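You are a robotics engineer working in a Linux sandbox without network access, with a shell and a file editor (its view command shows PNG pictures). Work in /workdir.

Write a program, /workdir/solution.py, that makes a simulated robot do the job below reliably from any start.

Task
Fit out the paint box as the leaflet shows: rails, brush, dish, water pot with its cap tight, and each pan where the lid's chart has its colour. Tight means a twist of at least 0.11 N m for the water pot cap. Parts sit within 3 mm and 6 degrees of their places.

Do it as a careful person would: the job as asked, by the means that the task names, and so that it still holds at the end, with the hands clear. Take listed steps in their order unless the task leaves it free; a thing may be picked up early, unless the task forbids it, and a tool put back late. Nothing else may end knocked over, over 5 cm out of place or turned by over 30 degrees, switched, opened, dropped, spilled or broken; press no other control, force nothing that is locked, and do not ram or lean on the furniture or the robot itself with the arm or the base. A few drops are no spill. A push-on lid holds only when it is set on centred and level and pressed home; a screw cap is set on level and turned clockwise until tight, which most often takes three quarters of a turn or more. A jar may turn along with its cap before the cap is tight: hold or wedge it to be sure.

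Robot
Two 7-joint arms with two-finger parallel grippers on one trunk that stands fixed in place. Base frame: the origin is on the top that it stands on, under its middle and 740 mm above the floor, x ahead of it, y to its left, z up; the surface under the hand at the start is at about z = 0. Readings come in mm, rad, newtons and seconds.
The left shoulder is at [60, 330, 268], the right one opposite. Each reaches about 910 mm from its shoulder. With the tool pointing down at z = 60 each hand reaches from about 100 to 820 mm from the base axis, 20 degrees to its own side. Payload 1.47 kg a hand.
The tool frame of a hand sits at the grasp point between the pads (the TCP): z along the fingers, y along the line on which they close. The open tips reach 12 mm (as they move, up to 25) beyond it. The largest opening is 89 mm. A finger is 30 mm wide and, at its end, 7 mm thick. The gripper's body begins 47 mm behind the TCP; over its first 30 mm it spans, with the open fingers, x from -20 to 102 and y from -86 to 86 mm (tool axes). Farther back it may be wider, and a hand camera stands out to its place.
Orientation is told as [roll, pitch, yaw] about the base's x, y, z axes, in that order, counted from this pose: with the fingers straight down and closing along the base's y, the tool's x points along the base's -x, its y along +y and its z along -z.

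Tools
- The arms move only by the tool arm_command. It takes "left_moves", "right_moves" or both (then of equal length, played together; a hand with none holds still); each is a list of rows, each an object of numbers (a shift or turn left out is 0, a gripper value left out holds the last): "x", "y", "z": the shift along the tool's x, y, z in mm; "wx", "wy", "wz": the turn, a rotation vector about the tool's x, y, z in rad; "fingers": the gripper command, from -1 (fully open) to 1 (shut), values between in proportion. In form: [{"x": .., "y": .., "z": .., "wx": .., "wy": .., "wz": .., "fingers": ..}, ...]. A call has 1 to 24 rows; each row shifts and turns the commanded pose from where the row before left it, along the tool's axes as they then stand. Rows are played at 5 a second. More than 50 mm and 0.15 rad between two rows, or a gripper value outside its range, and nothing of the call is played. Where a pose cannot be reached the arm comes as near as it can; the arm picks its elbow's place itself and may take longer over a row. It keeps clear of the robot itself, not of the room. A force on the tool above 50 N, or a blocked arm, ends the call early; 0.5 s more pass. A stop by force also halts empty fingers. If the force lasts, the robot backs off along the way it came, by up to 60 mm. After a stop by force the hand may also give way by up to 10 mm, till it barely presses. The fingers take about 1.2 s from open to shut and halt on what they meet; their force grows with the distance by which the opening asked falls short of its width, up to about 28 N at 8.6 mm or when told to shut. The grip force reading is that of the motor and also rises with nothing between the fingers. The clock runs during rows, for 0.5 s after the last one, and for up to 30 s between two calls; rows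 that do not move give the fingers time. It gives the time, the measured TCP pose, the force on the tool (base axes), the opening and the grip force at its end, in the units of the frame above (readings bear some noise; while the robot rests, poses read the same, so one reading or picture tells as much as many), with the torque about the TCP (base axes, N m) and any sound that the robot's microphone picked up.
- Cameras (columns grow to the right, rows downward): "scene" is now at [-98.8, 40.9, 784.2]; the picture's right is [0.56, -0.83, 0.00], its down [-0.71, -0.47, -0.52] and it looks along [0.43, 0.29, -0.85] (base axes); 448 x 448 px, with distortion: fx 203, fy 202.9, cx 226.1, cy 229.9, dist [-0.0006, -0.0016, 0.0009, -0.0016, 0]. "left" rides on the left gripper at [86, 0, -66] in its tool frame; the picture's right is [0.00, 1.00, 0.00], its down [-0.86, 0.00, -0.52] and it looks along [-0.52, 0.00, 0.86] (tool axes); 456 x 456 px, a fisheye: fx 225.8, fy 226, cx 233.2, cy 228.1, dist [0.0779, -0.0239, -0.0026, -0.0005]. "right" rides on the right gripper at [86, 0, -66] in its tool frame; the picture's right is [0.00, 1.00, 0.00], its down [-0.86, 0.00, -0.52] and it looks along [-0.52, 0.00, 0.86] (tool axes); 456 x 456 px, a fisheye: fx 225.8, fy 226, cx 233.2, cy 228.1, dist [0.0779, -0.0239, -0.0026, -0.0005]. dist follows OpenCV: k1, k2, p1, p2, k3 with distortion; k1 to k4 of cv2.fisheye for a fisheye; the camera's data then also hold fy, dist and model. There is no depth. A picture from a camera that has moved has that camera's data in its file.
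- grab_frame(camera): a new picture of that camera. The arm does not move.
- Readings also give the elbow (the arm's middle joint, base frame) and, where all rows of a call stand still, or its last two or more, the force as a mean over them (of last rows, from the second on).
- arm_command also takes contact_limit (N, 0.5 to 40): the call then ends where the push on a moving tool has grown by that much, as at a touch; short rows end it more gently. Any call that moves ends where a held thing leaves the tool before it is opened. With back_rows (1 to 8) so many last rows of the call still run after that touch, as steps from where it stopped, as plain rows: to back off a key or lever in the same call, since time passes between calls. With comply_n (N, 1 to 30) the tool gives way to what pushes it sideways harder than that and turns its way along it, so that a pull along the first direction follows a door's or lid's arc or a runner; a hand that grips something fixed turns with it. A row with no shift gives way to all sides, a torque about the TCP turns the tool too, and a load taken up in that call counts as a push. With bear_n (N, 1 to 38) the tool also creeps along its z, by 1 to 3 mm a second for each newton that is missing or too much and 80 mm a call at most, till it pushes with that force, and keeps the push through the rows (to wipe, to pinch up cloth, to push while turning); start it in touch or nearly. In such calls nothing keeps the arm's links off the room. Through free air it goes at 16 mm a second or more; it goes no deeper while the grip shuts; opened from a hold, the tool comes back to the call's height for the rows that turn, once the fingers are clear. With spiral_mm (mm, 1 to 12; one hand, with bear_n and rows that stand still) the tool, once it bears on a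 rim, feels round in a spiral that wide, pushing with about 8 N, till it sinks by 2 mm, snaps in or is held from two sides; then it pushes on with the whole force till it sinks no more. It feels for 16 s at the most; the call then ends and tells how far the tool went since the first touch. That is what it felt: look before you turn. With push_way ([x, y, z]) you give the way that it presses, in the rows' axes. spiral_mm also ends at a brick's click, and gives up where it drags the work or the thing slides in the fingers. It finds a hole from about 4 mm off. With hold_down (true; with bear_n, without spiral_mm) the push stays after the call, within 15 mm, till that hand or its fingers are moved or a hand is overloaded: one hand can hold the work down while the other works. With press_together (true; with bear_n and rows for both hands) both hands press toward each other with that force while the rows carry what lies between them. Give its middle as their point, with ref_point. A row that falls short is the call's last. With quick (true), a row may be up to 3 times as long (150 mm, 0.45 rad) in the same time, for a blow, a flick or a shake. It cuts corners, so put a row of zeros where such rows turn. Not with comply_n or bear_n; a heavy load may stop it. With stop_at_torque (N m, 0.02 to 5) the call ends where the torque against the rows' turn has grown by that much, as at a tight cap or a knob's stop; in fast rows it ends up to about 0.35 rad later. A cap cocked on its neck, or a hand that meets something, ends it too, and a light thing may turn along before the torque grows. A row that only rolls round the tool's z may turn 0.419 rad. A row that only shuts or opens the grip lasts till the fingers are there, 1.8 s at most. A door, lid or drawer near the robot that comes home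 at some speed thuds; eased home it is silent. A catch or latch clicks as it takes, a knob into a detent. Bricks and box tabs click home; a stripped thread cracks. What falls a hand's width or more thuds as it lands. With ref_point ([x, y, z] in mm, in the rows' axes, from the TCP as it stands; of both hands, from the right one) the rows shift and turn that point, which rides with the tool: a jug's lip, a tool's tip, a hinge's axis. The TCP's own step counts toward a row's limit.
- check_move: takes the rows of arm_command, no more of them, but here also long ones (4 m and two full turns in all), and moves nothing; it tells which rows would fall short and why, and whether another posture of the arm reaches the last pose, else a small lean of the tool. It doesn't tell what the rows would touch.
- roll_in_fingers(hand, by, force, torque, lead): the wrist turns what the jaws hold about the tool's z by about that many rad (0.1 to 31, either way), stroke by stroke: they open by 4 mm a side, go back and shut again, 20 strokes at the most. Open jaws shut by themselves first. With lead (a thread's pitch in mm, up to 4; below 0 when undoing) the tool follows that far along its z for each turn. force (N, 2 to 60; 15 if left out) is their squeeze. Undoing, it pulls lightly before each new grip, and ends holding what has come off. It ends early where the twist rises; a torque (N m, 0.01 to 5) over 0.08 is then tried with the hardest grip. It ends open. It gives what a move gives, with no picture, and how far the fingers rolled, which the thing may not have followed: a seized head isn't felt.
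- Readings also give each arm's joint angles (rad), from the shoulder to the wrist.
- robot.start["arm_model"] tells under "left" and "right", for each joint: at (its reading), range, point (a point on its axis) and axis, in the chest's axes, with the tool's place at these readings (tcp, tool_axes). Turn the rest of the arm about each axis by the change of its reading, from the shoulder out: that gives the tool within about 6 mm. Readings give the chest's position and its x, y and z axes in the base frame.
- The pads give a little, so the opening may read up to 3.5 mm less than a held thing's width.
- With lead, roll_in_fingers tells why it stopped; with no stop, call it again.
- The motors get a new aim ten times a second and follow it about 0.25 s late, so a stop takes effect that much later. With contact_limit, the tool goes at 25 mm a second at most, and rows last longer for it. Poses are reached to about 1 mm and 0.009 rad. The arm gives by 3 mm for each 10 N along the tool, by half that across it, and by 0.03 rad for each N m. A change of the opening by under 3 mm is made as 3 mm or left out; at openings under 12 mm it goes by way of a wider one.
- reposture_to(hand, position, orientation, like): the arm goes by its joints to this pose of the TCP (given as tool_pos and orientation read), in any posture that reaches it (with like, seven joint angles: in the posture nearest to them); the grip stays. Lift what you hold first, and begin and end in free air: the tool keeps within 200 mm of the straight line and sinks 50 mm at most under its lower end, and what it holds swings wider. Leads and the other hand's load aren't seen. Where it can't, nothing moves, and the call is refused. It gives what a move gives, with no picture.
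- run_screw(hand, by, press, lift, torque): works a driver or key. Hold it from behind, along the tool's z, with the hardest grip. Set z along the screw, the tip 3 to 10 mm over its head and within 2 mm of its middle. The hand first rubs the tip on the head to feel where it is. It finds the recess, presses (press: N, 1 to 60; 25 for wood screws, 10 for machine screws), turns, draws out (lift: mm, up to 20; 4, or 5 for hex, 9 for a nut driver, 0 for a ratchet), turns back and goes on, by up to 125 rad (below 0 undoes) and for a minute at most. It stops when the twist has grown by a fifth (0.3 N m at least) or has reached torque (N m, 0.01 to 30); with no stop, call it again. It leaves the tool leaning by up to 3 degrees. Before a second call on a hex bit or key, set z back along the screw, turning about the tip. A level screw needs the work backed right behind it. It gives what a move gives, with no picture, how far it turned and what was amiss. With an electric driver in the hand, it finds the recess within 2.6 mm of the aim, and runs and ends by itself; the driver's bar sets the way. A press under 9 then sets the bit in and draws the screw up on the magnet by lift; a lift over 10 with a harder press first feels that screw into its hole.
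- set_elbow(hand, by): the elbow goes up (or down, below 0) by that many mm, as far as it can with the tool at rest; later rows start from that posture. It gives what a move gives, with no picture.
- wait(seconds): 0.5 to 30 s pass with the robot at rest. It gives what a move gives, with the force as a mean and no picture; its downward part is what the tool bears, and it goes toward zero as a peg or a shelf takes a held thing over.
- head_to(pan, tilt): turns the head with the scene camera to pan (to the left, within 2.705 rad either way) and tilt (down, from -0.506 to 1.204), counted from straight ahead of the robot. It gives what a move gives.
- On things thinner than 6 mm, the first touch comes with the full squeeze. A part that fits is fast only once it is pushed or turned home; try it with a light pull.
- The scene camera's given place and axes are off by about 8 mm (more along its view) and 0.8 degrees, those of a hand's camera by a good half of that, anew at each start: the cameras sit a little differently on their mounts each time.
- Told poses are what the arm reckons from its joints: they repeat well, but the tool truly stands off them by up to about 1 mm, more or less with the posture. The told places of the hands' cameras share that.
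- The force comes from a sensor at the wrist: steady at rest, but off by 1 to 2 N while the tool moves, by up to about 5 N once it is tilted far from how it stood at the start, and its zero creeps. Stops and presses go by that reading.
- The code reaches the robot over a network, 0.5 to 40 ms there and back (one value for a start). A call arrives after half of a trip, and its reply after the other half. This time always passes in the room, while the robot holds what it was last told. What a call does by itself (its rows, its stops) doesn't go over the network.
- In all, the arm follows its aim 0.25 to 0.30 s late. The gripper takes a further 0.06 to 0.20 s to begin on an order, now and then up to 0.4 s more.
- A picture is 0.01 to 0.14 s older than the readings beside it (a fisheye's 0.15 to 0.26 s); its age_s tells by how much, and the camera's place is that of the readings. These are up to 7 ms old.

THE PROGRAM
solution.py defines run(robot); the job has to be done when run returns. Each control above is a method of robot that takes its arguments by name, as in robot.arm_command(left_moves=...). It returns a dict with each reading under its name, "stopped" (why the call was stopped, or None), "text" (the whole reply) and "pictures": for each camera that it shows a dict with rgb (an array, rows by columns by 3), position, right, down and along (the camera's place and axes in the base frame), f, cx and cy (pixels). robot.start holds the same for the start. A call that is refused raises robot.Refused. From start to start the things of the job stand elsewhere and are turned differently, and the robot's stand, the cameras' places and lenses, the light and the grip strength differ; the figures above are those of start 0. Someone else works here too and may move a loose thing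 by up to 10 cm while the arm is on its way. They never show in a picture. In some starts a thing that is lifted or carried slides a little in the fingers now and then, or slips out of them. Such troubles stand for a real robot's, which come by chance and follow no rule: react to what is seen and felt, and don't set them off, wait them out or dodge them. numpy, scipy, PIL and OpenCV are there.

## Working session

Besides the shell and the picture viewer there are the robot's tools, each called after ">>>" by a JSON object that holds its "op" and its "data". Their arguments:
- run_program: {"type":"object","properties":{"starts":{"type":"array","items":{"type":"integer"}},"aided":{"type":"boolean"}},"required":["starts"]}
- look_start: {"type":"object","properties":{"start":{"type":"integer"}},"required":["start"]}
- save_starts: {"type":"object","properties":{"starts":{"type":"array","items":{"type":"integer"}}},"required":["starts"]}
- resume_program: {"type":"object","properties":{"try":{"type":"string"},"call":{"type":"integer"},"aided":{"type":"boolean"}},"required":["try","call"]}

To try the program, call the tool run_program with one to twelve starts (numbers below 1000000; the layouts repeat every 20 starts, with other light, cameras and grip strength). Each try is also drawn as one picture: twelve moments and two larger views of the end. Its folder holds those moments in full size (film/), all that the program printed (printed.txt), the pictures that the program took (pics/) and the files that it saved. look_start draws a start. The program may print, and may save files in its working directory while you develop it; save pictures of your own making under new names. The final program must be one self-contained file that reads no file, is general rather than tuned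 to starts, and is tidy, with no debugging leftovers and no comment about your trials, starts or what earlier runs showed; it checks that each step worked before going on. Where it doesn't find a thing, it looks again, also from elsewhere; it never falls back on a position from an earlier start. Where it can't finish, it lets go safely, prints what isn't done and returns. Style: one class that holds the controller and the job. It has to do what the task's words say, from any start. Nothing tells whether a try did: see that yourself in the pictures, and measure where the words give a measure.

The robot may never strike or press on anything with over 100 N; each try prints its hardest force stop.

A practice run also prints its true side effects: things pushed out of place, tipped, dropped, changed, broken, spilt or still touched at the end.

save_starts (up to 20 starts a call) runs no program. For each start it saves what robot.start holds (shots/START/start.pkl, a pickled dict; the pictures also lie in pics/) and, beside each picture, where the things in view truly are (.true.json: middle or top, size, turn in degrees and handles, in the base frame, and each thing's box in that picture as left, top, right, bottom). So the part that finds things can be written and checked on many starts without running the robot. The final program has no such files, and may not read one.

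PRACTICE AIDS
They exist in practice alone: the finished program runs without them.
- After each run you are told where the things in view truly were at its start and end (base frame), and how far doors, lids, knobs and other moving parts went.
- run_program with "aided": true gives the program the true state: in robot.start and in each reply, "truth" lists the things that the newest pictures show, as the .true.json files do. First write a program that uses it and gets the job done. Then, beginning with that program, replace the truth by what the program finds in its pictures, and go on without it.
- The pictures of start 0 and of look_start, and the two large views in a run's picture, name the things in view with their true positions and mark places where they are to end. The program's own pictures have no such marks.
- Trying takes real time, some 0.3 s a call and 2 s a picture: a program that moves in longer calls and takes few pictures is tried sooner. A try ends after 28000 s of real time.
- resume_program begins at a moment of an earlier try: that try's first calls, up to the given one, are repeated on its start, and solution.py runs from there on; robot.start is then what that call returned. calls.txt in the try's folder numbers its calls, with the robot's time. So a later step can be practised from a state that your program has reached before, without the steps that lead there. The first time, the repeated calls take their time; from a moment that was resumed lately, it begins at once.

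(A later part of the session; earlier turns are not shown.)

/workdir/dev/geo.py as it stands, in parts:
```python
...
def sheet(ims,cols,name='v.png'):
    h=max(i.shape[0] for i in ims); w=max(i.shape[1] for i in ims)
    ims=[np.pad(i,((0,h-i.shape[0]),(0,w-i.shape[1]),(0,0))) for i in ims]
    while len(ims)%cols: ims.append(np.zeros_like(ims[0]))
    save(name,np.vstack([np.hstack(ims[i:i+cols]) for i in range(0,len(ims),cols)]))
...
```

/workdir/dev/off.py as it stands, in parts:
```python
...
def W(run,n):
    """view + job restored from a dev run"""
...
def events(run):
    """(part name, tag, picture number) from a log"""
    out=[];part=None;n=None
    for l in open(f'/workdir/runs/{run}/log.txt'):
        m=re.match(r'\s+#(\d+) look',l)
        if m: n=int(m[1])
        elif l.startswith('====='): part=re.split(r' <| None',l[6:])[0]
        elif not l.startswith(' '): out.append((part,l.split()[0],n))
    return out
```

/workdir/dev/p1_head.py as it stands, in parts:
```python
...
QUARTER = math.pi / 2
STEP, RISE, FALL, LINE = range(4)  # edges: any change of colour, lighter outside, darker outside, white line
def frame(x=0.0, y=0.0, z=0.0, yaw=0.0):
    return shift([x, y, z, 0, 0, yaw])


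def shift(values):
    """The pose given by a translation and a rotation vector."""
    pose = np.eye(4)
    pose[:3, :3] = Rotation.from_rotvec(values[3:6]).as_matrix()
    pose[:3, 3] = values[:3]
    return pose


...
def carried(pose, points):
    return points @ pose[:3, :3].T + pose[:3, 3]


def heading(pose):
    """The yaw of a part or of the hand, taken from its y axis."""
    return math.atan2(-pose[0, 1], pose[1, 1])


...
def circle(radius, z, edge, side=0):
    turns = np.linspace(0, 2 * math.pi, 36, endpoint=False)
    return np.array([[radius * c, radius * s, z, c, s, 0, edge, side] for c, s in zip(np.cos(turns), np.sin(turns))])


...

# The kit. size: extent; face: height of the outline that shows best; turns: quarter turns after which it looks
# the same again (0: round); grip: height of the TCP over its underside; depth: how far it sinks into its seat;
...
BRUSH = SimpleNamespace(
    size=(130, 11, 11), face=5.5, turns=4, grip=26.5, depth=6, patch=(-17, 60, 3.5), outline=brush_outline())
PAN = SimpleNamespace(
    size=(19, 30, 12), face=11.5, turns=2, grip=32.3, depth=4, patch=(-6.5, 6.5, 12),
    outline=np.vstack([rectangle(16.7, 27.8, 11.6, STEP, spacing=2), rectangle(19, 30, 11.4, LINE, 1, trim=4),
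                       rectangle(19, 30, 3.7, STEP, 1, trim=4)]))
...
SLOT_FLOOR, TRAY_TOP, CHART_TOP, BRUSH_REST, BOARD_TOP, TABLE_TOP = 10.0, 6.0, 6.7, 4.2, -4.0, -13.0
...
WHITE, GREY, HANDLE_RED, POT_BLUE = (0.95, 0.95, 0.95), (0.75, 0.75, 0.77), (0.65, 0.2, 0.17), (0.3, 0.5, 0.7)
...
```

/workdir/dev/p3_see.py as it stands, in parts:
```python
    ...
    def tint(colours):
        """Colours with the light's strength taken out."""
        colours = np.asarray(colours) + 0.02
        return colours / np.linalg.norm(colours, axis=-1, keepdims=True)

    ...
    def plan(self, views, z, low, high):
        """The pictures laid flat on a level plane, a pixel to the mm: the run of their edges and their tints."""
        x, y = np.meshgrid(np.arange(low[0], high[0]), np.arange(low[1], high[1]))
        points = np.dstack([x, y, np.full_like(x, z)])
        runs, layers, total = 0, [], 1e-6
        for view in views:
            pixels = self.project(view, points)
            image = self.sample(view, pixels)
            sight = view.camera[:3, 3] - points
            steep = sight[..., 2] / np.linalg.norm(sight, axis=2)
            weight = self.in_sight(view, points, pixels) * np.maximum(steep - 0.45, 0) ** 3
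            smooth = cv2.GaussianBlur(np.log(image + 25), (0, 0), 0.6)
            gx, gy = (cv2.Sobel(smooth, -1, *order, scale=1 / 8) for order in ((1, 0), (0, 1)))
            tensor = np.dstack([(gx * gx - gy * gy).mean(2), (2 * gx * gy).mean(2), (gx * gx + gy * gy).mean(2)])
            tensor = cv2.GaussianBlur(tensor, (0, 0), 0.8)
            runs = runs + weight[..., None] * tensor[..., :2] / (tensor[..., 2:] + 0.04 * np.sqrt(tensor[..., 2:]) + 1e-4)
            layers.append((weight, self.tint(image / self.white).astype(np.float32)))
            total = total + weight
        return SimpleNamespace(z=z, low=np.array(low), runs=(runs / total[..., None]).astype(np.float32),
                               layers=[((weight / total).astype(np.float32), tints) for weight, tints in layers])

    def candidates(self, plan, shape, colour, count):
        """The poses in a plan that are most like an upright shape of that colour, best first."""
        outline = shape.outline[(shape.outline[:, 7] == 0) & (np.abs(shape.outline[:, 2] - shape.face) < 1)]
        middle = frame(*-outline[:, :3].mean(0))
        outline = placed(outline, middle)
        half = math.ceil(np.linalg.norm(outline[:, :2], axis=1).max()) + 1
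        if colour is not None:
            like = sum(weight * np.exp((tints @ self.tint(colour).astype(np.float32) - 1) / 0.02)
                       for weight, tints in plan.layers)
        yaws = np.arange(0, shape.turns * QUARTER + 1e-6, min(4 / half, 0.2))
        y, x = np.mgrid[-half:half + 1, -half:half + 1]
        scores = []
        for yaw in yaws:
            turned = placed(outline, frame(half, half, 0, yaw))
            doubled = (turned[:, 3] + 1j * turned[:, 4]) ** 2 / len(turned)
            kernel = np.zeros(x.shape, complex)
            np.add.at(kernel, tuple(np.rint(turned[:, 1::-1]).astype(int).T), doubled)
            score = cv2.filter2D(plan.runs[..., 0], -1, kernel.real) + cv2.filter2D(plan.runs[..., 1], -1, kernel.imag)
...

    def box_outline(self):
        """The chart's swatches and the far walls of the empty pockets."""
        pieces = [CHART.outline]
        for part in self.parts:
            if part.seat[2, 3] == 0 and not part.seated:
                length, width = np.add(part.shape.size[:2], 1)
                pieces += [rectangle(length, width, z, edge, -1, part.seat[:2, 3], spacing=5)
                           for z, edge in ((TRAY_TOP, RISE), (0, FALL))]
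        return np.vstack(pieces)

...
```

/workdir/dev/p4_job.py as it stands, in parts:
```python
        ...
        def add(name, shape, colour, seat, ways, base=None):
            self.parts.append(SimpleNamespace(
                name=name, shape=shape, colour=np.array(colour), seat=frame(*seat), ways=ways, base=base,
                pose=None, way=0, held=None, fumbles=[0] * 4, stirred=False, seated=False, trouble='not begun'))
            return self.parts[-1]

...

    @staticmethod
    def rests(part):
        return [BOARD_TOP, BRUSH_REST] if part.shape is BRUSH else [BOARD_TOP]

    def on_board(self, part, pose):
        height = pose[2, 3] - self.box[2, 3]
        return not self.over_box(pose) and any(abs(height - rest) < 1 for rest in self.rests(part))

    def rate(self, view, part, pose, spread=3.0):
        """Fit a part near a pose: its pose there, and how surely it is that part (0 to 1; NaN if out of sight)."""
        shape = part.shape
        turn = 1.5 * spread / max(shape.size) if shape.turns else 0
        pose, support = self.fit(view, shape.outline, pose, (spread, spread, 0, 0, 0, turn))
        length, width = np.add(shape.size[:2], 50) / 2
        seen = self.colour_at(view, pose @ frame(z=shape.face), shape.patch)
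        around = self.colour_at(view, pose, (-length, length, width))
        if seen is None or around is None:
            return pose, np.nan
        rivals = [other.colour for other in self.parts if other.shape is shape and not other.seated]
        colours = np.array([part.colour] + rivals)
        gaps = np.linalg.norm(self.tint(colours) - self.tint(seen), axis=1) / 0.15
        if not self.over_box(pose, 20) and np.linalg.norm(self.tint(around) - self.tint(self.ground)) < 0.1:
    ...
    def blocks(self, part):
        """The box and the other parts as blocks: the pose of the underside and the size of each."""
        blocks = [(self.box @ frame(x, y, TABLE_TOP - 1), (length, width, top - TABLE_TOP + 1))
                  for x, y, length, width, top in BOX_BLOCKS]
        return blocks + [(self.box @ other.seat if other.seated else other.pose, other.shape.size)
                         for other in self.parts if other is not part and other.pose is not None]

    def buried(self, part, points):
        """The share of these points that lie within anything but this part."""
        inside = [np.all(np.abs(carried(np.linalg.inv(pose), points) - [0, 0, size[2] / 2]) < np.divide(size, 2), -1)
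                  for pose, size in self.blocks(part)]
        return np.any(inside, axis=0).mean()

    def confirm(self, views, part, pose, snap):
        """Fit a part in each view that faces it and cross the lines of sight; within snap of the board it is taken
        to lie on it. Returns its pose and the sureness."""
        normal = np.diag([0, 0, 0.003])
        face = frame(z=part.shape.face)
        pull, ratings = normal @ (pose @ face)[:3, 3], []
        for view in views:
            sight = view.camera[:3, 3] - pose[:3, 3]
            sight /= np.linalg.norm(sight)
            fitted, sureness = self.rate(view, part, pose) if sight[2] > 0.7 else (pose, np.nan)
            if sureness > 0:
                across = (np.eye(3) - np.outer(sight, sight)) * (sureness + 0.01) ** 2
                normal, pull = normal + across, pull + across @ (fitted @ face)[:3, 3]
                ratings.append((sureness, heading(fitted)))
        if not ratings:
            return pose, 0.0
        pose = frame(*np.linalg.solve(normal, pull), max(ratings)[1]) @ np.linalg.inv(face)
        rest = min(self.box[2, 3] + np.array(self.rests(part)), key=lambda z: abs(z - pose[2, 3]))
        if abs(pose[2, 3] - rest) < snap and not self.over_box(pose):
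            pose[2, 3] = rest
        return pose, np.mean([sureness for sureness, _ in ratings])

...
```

View /workdir/pics/v.png

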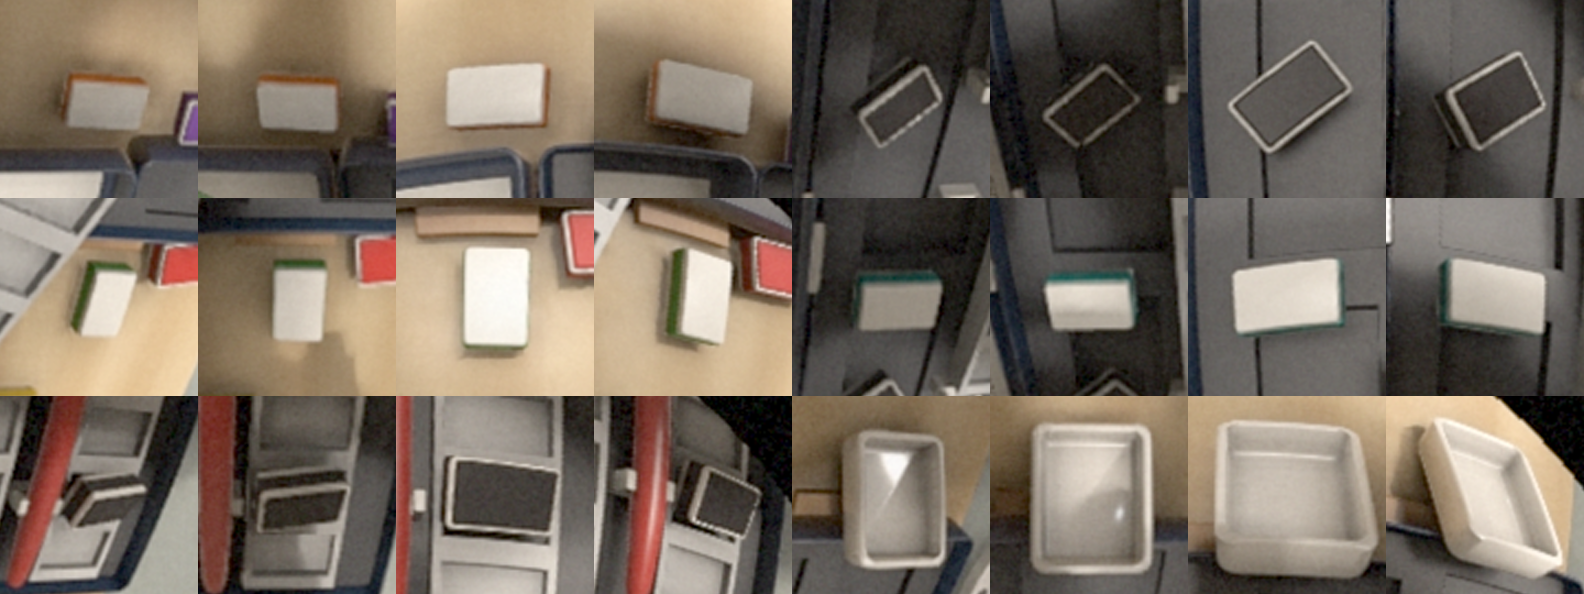

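```bash
cd /workdir/dev; python3 - <<'EOF'
s=open('p1_head.py').read()
s=s.replace('''# The kit. size''','''def surface(shape):
    """Samples all round a part, about its middle, a row each: point, run of the edge, normal of the face, and
    what shows there (0 an edge, 1 the part's colour, 2 white)."""
    def ring(outline, z, normal, shows, count):
        outline = outline[np.unique(np.linspace(0, len(outline) - 1, count).round().astype(int))]
        return [[x, y, own if z is None else z, -ny, nx, 0, *(normal or (nx, ny, 0)), shows]
                for x, y, own, nx, ny in outline[:, :5]]

    def patch(z, up, shows):
        return [[x, y, z, 1, 0, 0, 0, 0, up, shows]
                for x in np.linspace(*shape.patch[:2], 4) for y in np.linspace(-1, 1, 3) * shape.patch[2]]

    top, wall = (shape.outline[(shape.outline[:, 7] == side) & (shape.outline[:, 6] != LINE)] for side in (0, 1))
    rows = ring(top, None, (0, 0, 1), 0, 16 + len(top) // 6) + patch(shape.face, 1, 1)
    if len(wall):
        low, high = wall[0, 2], shape.face - 0.5
        foot = wall - np.pad(wall[:, 3:5], ((0, 0), (0, 6))) * low / 4
        rows += ring(wall, low, None, 0, 14) + ring(wall, high, None, 0, 14) + ring(wall, (low + high) / 2, None, 1, 20)
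        rows += ring(foot, 0, (0, 0, -1), 0, 20) + patch(0, -1, 2 if shape is PAN else 1)
    return (np.array(rows) - np.eye(10)[2] * shape.size[2] / 2).astype(np.float32)


# The kit. size''')
open('p1_head.py','w').write(s)
s=open('p3_see.py').read()
s=s.replace('''    def box_outline(self):''','''    @staticmethod
    def judge(maps, samples, spots, turns):
        """How well a part's edges and colours fit the pictures, for many places of its middle and many turns."""
        points, runs, normals = (turns.astype(np.float32).transpose(1, 0, 2) @ samples[:, k:k + 3].T for k in (0, 3, 6))
        points += spots.T[..., None]
        kinds = np.eye(3, dtype=np.float32)[samples[:, 9].astype(int)]
        found, shown = 0, 0
        for eye, image in maps:
            sight = eye[:, None, None] - points
            slope = sight[:2] / sight[2]
            values = cv2.remap(image, *(eye[:2, None, None] - slope * eye[2]), cv2.INTER_LINEAR)
            a, b = runs[:2] - slope * runs[2]
            edge = (values[..., 0] * (b * b - a * a) - values[..., 1] * 2 * a * b) / (a * a + b * b + 1e-3)
            weight = np.clip((normals * sight).sum(0) / sight[2], 0, 0.6) * (values[..., 3] > 0)
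            found += weight * (edge * kinds[:, 0] + values[..., 2] * kinds[:, 1] + values[..., 3] * kinds[:, 2])
            shown += weight
        found, shown = found @ kinds, shown @ kinds
        edges, colour = (found[:, :2] / (shown[:, :2] + 0.06 * kinds.sum(0)[:2])).T
        return np.maximum(edges, 0) * np.sqrt(colour * found[:, 1:].sum(1) / (shown[:, 1:].sum(1) + 1))

    def box_outline(self):''')
open('p3_see.py','w').write(s)
s=open('p4_job.py').read()
a=s.index("    def buried("); b=s.index("    def confirm(")
s=s[:b]+'''    def relief(self, part, points):
        """How high the things under these points stand, this part left out."""
        x, y = np.moveaxis(carried(np.linalg.inv(self.box), points)[..., :2], -1, 0)
        tops = self.box[2, 3] + np.where((abs(x) < 400) & (abs(y + 72) < 150), BOARD_TOP, TABLE_TOP)
        for pose, size in self.blocks(part):
            within = np.all(np.abs((points - pose[:3, 3])[..., :2] @ pose[:2, :2]) < np.divide(size[:2], 2), axis=-1)
            tops = np.where(within, np.maximum(tops, pose[2, 3] + size[2]), tops)
        return tops

    def locate(self, views, part, near):
        """Find a part that may lie any way up round a pose: try a great many poses and improve on the best.
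        Returns the pose and how well it fits."""
        shape, random = part.shape, np.random.default_rng(0)
        samples, size = surface(shape), np.array(shape.size)
        corner = np.r_[near[:2, 3] - 180, self.box[2, 3] + 15]
        sharp = []
        for view in views:
            plan = self.plan([view], corner[2], corner[:2], corner[:2] + 360)
            (seen, tints), = plan.layers
            likes = [seen * (np.exp((tints @ self.tint(colour) - 1) / 0.02) + 1e-3) for colour in (part.colour, WHITE)]
            sharp.append((np.float32(view.camera[:3, 3] - corner), np.float32(np.dstack([plan.runs] + likes))))

        def scores(spots, turns, blur):
            maps = [(eye, cv2.GaussianBlur(image, (0, 0), blur)) for eye, image in sharp]
            fits = np.concatenate([self.judge(maps, samples, spots[k:k + 400] - corner, turns[k:k + 400])
                                   for k in range(0, len(spots), 400)])
            return fits * (spots[:, 2] > self.relief(part, spots) + 1) * np.where(turns[:, 2, 2] > 0.7, 1, 0.9)

        count = 150000
        loose = np.array([shape is not BRUSH, 1, 1]) / np.hypot(np.roll(size, 1), np.roll(size, 2))
        flips = Rotation.create_group('O').as_matrix()
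        flips = flips[(abs(flips[:, 0, 0]) > 0.5) | (size[0] < 100)]
        flips = flips[(flips[:, 2, 2] > 0.5) | (shape is not BRUSH)]
        odds = (abs(flips[:, 2]) @ size) ** -2.0
        yaws = heading(near) + random.normal(size=count) * random.choice([0.25, 1.0], count)
        turns = (Rotation.from_rotvec(np.outer(yaws, [0, 0, 1])).as_matrix() @ random.choice(flips, count, p=odds / odds.sum())
                 @ Rotation.from_rotvec(random.normal(size=(count, 3)) * loose * 10).as_matrix())
        spots = near[:3, 3] + random.uniform(-85, 85, (count, 3))
        spots[:, 2] = self.relief(part, spots) + abs(turns[:, 2]) @ size / 2 + random.exponential(6, count) - 4
        fits = scores(spots, turns, 2.0)
        for keep, tries, rounds, reach, blur in ((1500, 12, 4, 3.0, 1.5), (250, 30, 6, 2.0, 0.8), (30, 100, 6, 0.8, 0.3)):
            best = np.argsort(-fits)[:keep]
            spots, turns = spots[best], turns[best]
            for _ in range(rounds):
                steps = (random.normal(size=(keep, tries, 6)) * np.linspace(0, reach, tries)[:, None]).reshape(-1, 6)
                spots = np.repeat(spots, tries, 0) + steps[:, :3]
                turns = np.repeat(turns, tries, 0) @ Rotation.from_rotvec(steps[:, 3:] * loose * 3).as_matrix()
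                fits = scores(spots, turns, blur)
                best = np.arange(keep) * tries + fits.reshape(keep, tries).argmax(1)
                spots, turns, fits = spots[best], turns[best], fits[best]
        self.dbg = spots, turns, fits
        pose = frame(*spots[fits.argmax()])
        pose[:3, :3] = turns[fits.argmax()]
        return pose @ frame(z=-size[2] / 2), fits.max()

'''+s[b:]
open('p4_job.py','w').write(s)
EOF
cat > t_loc.py <<'EOF'
from off import *
def cases(runs):
  for run in runs:
    L=[l for l in open(f'/workdir/runs/{run}/log.txt') if l.startswith('DROPPED')]
    E=[e for e in events(run) if e[1]=='DROPPED']
    for l,(part,tag,n) in zip(L,E): yield run,int(l.split()[1]),eval(l[l.index('{'):]),n
def test(run,k,t,n,off=(25,-20)):
    j,_=W(run,n); views=[W(run,m)[1] for m in (n-6,n-4,n-2,n)]; p=j.parts[k]; t0=time.time()
    pose,s=j.locate(views,p,frame(*np.add(t['centre'][:2],off),0,QUARTER))
    c=(pose@frame(z=p.shape.size[2]/2))[:3,3]
    print(run[-2:],n,t['name'][:12],t['yaw'],t['tilt'],'-> err',(c-t['centre']).round(1),'yaw %.0f tilt %.0f score %.2f  %.0fs'%(np.degrees(np.arctan2(pose[1,0],pose[0,0])),np.degrees(np.arccos(pose[2,2])),s,time.time()-t0),flush=True)
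    return j,views,pose
EOF
cat > /tmp/a.py <<'EOF'
from t_loc import *
for c in cases(['018_start6','018_start5']):
    if c[0][-1]=='6' or c[2]['tilt'] or c[1] in (9,14,7): test(*c)
EOF
python3 - < /tmp/a.py
```

```text
t6 55 purple paint -91.0 0 -> err [ 0.2 -1.  -0.5] yaw -91 tilt 2 score 0.43  3s
t6 78 pan rail -107.0 13 -> err [-0.2 -0.1  0. ] yaw -107 tilt 13 score 0.57  4s
t6 102 pan rail -88.0 6 -> err [-0.8 -0.8  0.4] yaw -88 tilt 7 score 0.60  4s
t6 125 red travel b -90.0 9 -> err [ 0.7 -1.6  0.9] yaw 89 tilt 10 score 0.49  2s
t6 148 pink paint p -142.0 0 -> err [-0.1 -0.9 -0.3] yaw 38 tilt 3 score 0.48  3s
t6 172 red paint pa -83.0 0 -> err [ 0.9 -0.9  0.3] yaw -83 tilt 7 score 0.33  3s
t6 195 orange paint -94.0 180 -> err [-0.8 -0.9  1.6] yaw -94 tilt 173 score 0.42  3s
t6 255 black paint  -55.0 13 -> err [-0.3  0.7  2. ] yaw -57 tilt 17 score 0.67  3s
t6 279 green paint  179.0 180 -> err [ 109.2 -108.1   15. ] yaw -93 tilt 96 score 0.28  3s
t6 302 teal paint p -89.0 180 -> err [-0.9 -0.6  1.4] yaw -89 tilt 171 score 0.44  3s
t6 326 blue paint p -90.0 0 -> err [ 0.1 -1.4 -0. ] yaw -89 tilt 9 score 0.41  3s
t6 353 square mixin -48.0 0 -> err [ 0.4 -1.3 -0.2] yaw -48 tilt 1 score 0.61  3s
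t6 382 water pot ca -111.0 0 -> err [-0.5 -1.8  0.9] yaw 150 tilt 1 score 0.54  2s
t5 206 yellow paint -79.0 0 -> err [-0.6  0.3  0. ] yaw -79 tilt 6 score 0.43  2s
t5 230 black paint  -91.0 21 -> err [1.2 0.3 2. ] yaw -89 tilt 23 score 0.63  3s
t5 253 brown paint  -101.0 0 -> err [-0.6  0.6 -0.8] yaw 79 tilt 2 score 0.58  3s
t5 351 square mixin -90.0 32 -> err [-0.4  0.6  1. ] yaw -90 tilt 35 score 0.59  3s
t5 374 square water -85.0 0 -> err [-0.4 -0.  -0.9] yaw -84 tilt 2 score 0.49  3s
```

```bash
cd /workdir/dev; python3 - <<'EOF'
s=open('p1_head.py').read()
s=s.replace("""    top, wall = (shape.outline[(shape.outline[:, 7] == side) & (shape.outline[:, 6] != LINE)] for side in (0, 1))
""","""    lower = (shape.outline[:, 7] == 1) & (shape.outline[:, 6] != LINE)
    top, wall = shape.outline[~lower], shape.outline[lower]
""").replace("* low / 4","* low / 6")
open('p1_head.py','w').write(s)
s=open('p4_job.py').read()
s=s.replace("""            best = np.argsort(-fits)[:keep]
            spots, turns = spots[best], turns[best]
""","""            order = np.argsort(-fits)
            _, unlike = np.unique(np.c_[spots // 5, np.round(turns[:, 2] * [0, 0, 1.4])][order], axis=0, return_index=True)
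            best = order[np.sort(unlike)[:keep]]
            spots, turns, keep = spots[best], turns[best], len(best)
""").replace("count = 150000","count = 400000").replace("((1500, 12, 4, 3.0, 1.5), (250, 30, 6, 2.0, 0.8), (30, 100, 6, 0.8, 0.3))","((2500, 15, 4, 3.0, 1.5), (400, 40, 6, 2.0, 0.8), (40, 150, 6, 0.8, 0.3))")
open('p4_job.py','w').write(s)
s=open('t_loc.py').read()
s=s.replace("    return j,views,pose","""    sp,tu,f=j.dbg; far=np.linalg.norm(sp-t['centre'],axis=1)>12; flip=~far&(abs(np.degrees(np.arccos(np.clip(tu[:,2,2],-1,1)))-t['tilt'])>50)
    print('      rival far %.2f'%(f*far).max(),(sp[(f*far).argmax()]).round() if far.any() else '',' flipped %.2f'%(f*flip).max())
    return j,views,pose""").replace("flush=True","end=''")
open('t_loc.py','w').write(s)
EOF
python3 - < /tmp/a.py
```

```text
t6 55 purple paint -91.0 0 -> err [ 0.3 -1.2 -0.8] yaw 88 tilt 5 score 0.43  8s      rival far 0.22 [261. 282.  14.]  flipped 0.26
t6 78 pan rail -107.0 13 -> err [-0.1 -0.1  0.1] yaw -107 tilt 13 score 0.57  11s      rival far 0.50 [277. 502.  38.]  flipped 0.51
t6 102 pan rail -88.0 6 -> err [-1.  -0.6  0.1] yaw -88 tilt 7 score 0.60  9s      rival far 0.52 [214. 349.  31.]  flipped 0.53
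t6 125 red travel b -90.0 9 -> err [ 0.9 -1.6  1.3] yaw 89 tilt 11 score 0.49  3s      rival far 0.32 [343. 481.  39.]  flipped 0.00
t6 148 pink paint p -142.0 0 -> err [-0.1 -1.  -0.5] yaw -142 tilt 1 score 0.49  6s      rival far 0.12 [248. 127.  23.]  flipped 0.21
t6 172 red paint pa -83.0 0 -> err [ 1.1 -0.9  0.3] yaw -83 tilt 8 score 0.33  6s      rival far 0.18 [302. 463.  65.]  flipped 0.17
t6 195 orange paint -94.0 180 -> err [-0.9 -0.9  1.4] yaw -94 tilt 173 score 0.42  7s      rival far 0.13 [258. 190.  23.]  flipped 0.13
t6 255 black paint  -55.0 13 -> err [-0.4  0.7  1.9] yaw 123 tilt 17 score 0.67  8s      rival far 0.54 [213. 350.  34.]  flipped 0.52
t6 279 green paint  179.0 180 -> err [ 107.9 -107.6   16.9] yaw 86 tilt 95 score 0.29  8s      rival far 0.29 [331. 424.  32.]  flipped 0.00
t6 302 teal paint p -89.0 180 -> err [-1.  -0.8  1.6] yaw -89 tilt 171 score 0.44  8s      rival far 0.14 [260. 344.  38.]  flipped 0.16
t6 326 blue paint p -90.0 0 -> err [-0.1 -1.1 -0.3] yaw 90 tilt 9 score 0.41  7s      rival far 0.25 [332. 474.  34.]  flipped 0.19
t6 353 square mixin -48.0 0 -> err [ 0.1 -1.4  0.3] yaw -49 tilt 2 score 0.60  9s      rival far 0.40 [486. 225.  11.]  flipped 0.54
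t6 382 water pot ca -111.0 0 -> err [-0.1 -1.3 -0. ] yaw -119 tilt 1 score 0.53  7s      rival far 0.37 [489. 185.  23.]  flipped 0.48
t5 206 yellow paint -79.0 0 -> err [-0.7  0.4 -0.6] yaw 100 tilt 7 score 0.42  7s      rival far 0.25 [368. 484.  46.]  flipped 0.19
t5 230 black paint  -91.0 21 -> err [ 1.4 -0.   2.3] yaw -88 tilt 25 score 0.63  7s      rival far 0.47 [199. 370.  28.]  flipped 0.49
t5 253 brown paint  -101.0 0 -> err [-0.4  0.4 -1.3] yaw -101 tilt 4 score 0.57  7s      rival far 0.45 [191. 101.  18.]  flipped 0.28
t5 351 square mixin -90.0 32 -> err [-0.6  0.4  0.9] yaw 90 tilt 35 score 0.59  9s      rival far 0.43 [330. 300.  22.]  flipped 0.52
t5 374 square water -85.0 0 -> err [-0.7 -0.1 -0.7] yaw -84 tilt 2 score 0.49  8s      rival far 0.00   flipped 0.39
```

```bash
cd /workdir/dev; python3 - <<'EOF'
s=open('p3_see.py').read()
s=s.replace("""            layers.append((weight, self.tint(image / self.white).astype(np.float32)))""","""            layers.append((weight, np.float32(image / self.white)))""")
s=s.replace("""layers=[((weight / total).astype(np.float32), tints) for weight, tints in layers])""","""layers=[(np.float32(weight / total), colours) for weight, colours in layers])

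    def likeness(self, plan, colour):
        \"\"\"How much each spot of a plan looks like a colour, by its tint and by its lightness among what is round it.\"\"\"
        like = 0
        for weight, colours in plan.layers:
            light = cv2.blur(np.linalg.norm(colours, axis=2), (2, 2)) + 1e-3
            light /= cv2.dilate(light, np.ones((25, 25)))
            unlike = (1 - self.tint(colours) @ self.tint(colour)) / 0.025
            unlike += np.log((light + 0.1) / (np.linalg.norm(colour) / 1.7 + 0.1)) ** 2
            like = like + weight * (np.exp(-unlike) + 1e-3)
        return np.float32(like)""")
s=s.replace("""        if colour is not None:
            like = sum(weight * np.exp((tints @ self.tint(colour).astype(np.float32) - 1) / 0.02)
                       for weight, tints in plan.layers)
""","""        like = None if colour is None else self.likeness(plan, colour)
""")
open('p3_see.py','w').write(s)
s=open('p4_job.py').read()
s=s.replace("""            (seen, tints), = plan.layers
            likes = [seen * (np.exp((tints @ self.tint(colour) - 1) / 0.02) + 1e-3) for colour in (part.colour, WHITE)]
""","""            likes = [self.likeness(plan, colour) for colour in (part.colour, WHITE)]
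""")
s=s.replace("""            return fits * (spots[:, 2] > self.relief(part, spots) + 1) * np.where(turns[:, 2, 2] > 0.7, 1, 0.9)
""","""            x, y, _ = carried(np.linalg.inv(self.box), spots).T
            pictured = (y < -225) | (abs(x) < 110) & (y < -85)  # the leaflet and the chart show the same colours
            fits *= np.where(pictured, 0.7, 1) * np.where(turns[:, 2, 2] > 0.7, 1, 0.9)
            return fits * (spots[:, 2] > self.relief(part, spots) + 1)
""")
open('p4_job.py','w').write(s)
EOF
python3 - < /tmp/a.py
```

```text
t6 55 purple paint -91.0 0 -> err [ 0.3 -1.1 -0.8] yaw 89 tilt 3 score 0.43  7s      rival far 0.21 [261. 268.  29.]  flipped 0.25
t6 78 pan rail -107.0 13 -> err [-0.6 -0.4  1.2] yaw 73 tilt 13 score 0.53  10s      rival far 0.44 [277. 502.  38.]  flipped 0.47
t6 102 pan rail -88.0 6 -> err [-0.9 -0.8  0.6] yaw -88 tilt 7 score 0.55  9s      rival far 0.46 [213. 349.  31.]  flipped 0.49
t6 125 red travel b -90.0 9 -> err [ 0.8 -1.6  1.1] yaw 90 tilt 10 score 0.33  3s      rival far 0.30 [344. 505.  44.]  flipped 0.00
t6 148 pink paint p -142.0 0 -> err [-0.2 -0.9 -0.1] yaw 38 tilt 2 score 0.47  6s      rival far 0.14 [248. 137.  29.]  flipped 0.22
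t6 172 red paint pa -83.0 0 -> err [ 0.8 -0.9  0. ] yaw 97 tilt 8 score 0.31  6s      rival far 0.16 [206. 494.  53.]  flipped 0.16
t6 195 orange paint -94.0 180 -> err [-0.8 -1.   1.5] yaw 87 tilt 172 score 0.41  6s      rival far 0.12 [260. 189.  22.]  flipped 0.12
t6 255 black paint  -55.0 13 -> err [ 0.9 -0.2  0.3] yaw -57 tilt 19 score 0.57  6s      rival far 0.31 [231. 321.  20.]  flipped 0.38
t6 279 green paint  179.0 180 -> err [-1.2 -0.7  1.4] yaw 180 tilt 172 score 0.22  6s      rival far 0.18 [331. 424.  31.]  flipped 0.00
t6 302 teal paint p -89.0 180 -> err [-0.8 -0.6  1.4] yaw -90 tilt 171 score 0.32  6s      rival far 0.10 [306. 429.  48.]  flipped 0.08
t6 326 blue paint p -90.0 0 -> err [-0.  -1.3 -0. ] yaw -89 tilt 9 score 0.40  6s      rival far 0.19 [225. 423.  20.]  flipped 0.17
t6 353 square mixin -48.0 0 -> err [ 0.4 -1.3 -0.1] yaw -48 tilt 2 score 0.57  7s      rival far 0.36 [452. 222.  87.]  flipped 0.50
t6 382 water pot ca -111.0 0 -> err [-0.3 -1.5  0.6] yaw 126 tilt 2 score 0.50  6s      rival far 0.27 [377. 163.  14.]  flipped 0.45
t5 206 yellow paint -79.0 0 -> err [-0.7  0.5 -0.2] yaw -79 tilt 4 score 0.42  7s      rival far 0.19 [367. 482.  46.]  flipped 0.18
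t5 230 black paint  -91.0 21 -> err [0.8 0.4 1.6] yaw -88 tilt 22 score 0.58  8s      rival far 0.33 [286. 487.  24.]  flipped 0.33
t5 253 brown paint  -101.0 0 -> err [-0.4  0.4 -0.9] yaw 80 tilt 5 score 0.55  7s      rival far 0.28 [191. 102.  17.]  flipped 0.28
t5 351 square mixin -90.0 32 -> err [-0.6  0.6  1.2] yaw -91 tilt 34 score 0.52  6s      rival far 0.33 [210. 264.  12.]  flipped 0.45
t5 374 square water -85.0 0 -> err [-0.2  0.3 -1.1] yaw 4 tilt 2 score 0.46  6s      rival far 0.34 [407. 189.  11.]  flipped 0.36
```

```bash
cd /workdir/dev; cat > /tmp/b.py <<'EOF'
from t_loc import *
ims=[]
for run,k,t,n in cases(['018_start6']):
  if n in (172,279,302):
    j,_=W(run,n); p=j.parts[k]; c=np.array(t['centre'])
    pose=frame(*c,np.radians(t['yaw']))@shift([0,0,0,np.radians(t['tilt']),0,0]); sm=surface(PAN)
    for m in (n-6,n-4,n-2,n):
        v=W(run,m)[1]; pl=j.plan([v],c[2],c[:2]-25,c[:2]+25); col=pl.layers[0][1]
        im=cv2.resize(gam(np.clip(col*230,0,255)),None,fx=4,fy=4,interpolation=cv2.INTER_NEAREST)
        P=carried(pose,sm[:,:3]); e=v.camera[:3,3]; vis=((e-P)*(sm[:,6:9]@pose[:3,:3].T)).sum(1)>10
        uv=e[:2]+(P[:,:2]-e[:2])*((e[2]-c[2])/(e[2]-P[:,2]))[:,None]-pl.low
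        lk=cv2.resize(np.uint8(255*np.dstack([j.likeness(pl,p.colour),j.likeness(pl,WHITE)*.5,np.linalg.norm(pl.runs,axis=2)]).clip(0,1)),None,fx=4,fy=4,interpolation=cv2.INTER_NEAREST)
        for u,kk in zip(uv[vis],sm[vis,9]): cv2.circle(im,tuple(int(a) for a in u*4+2),1,[(255,255,0),(0,0,255),(255,0,255)][int(kk)],-1)
        ims+=[im,lk]
sheet(ims,8)
EOF
python3 - < /tmp/b.py
```

```text
(no output)
```

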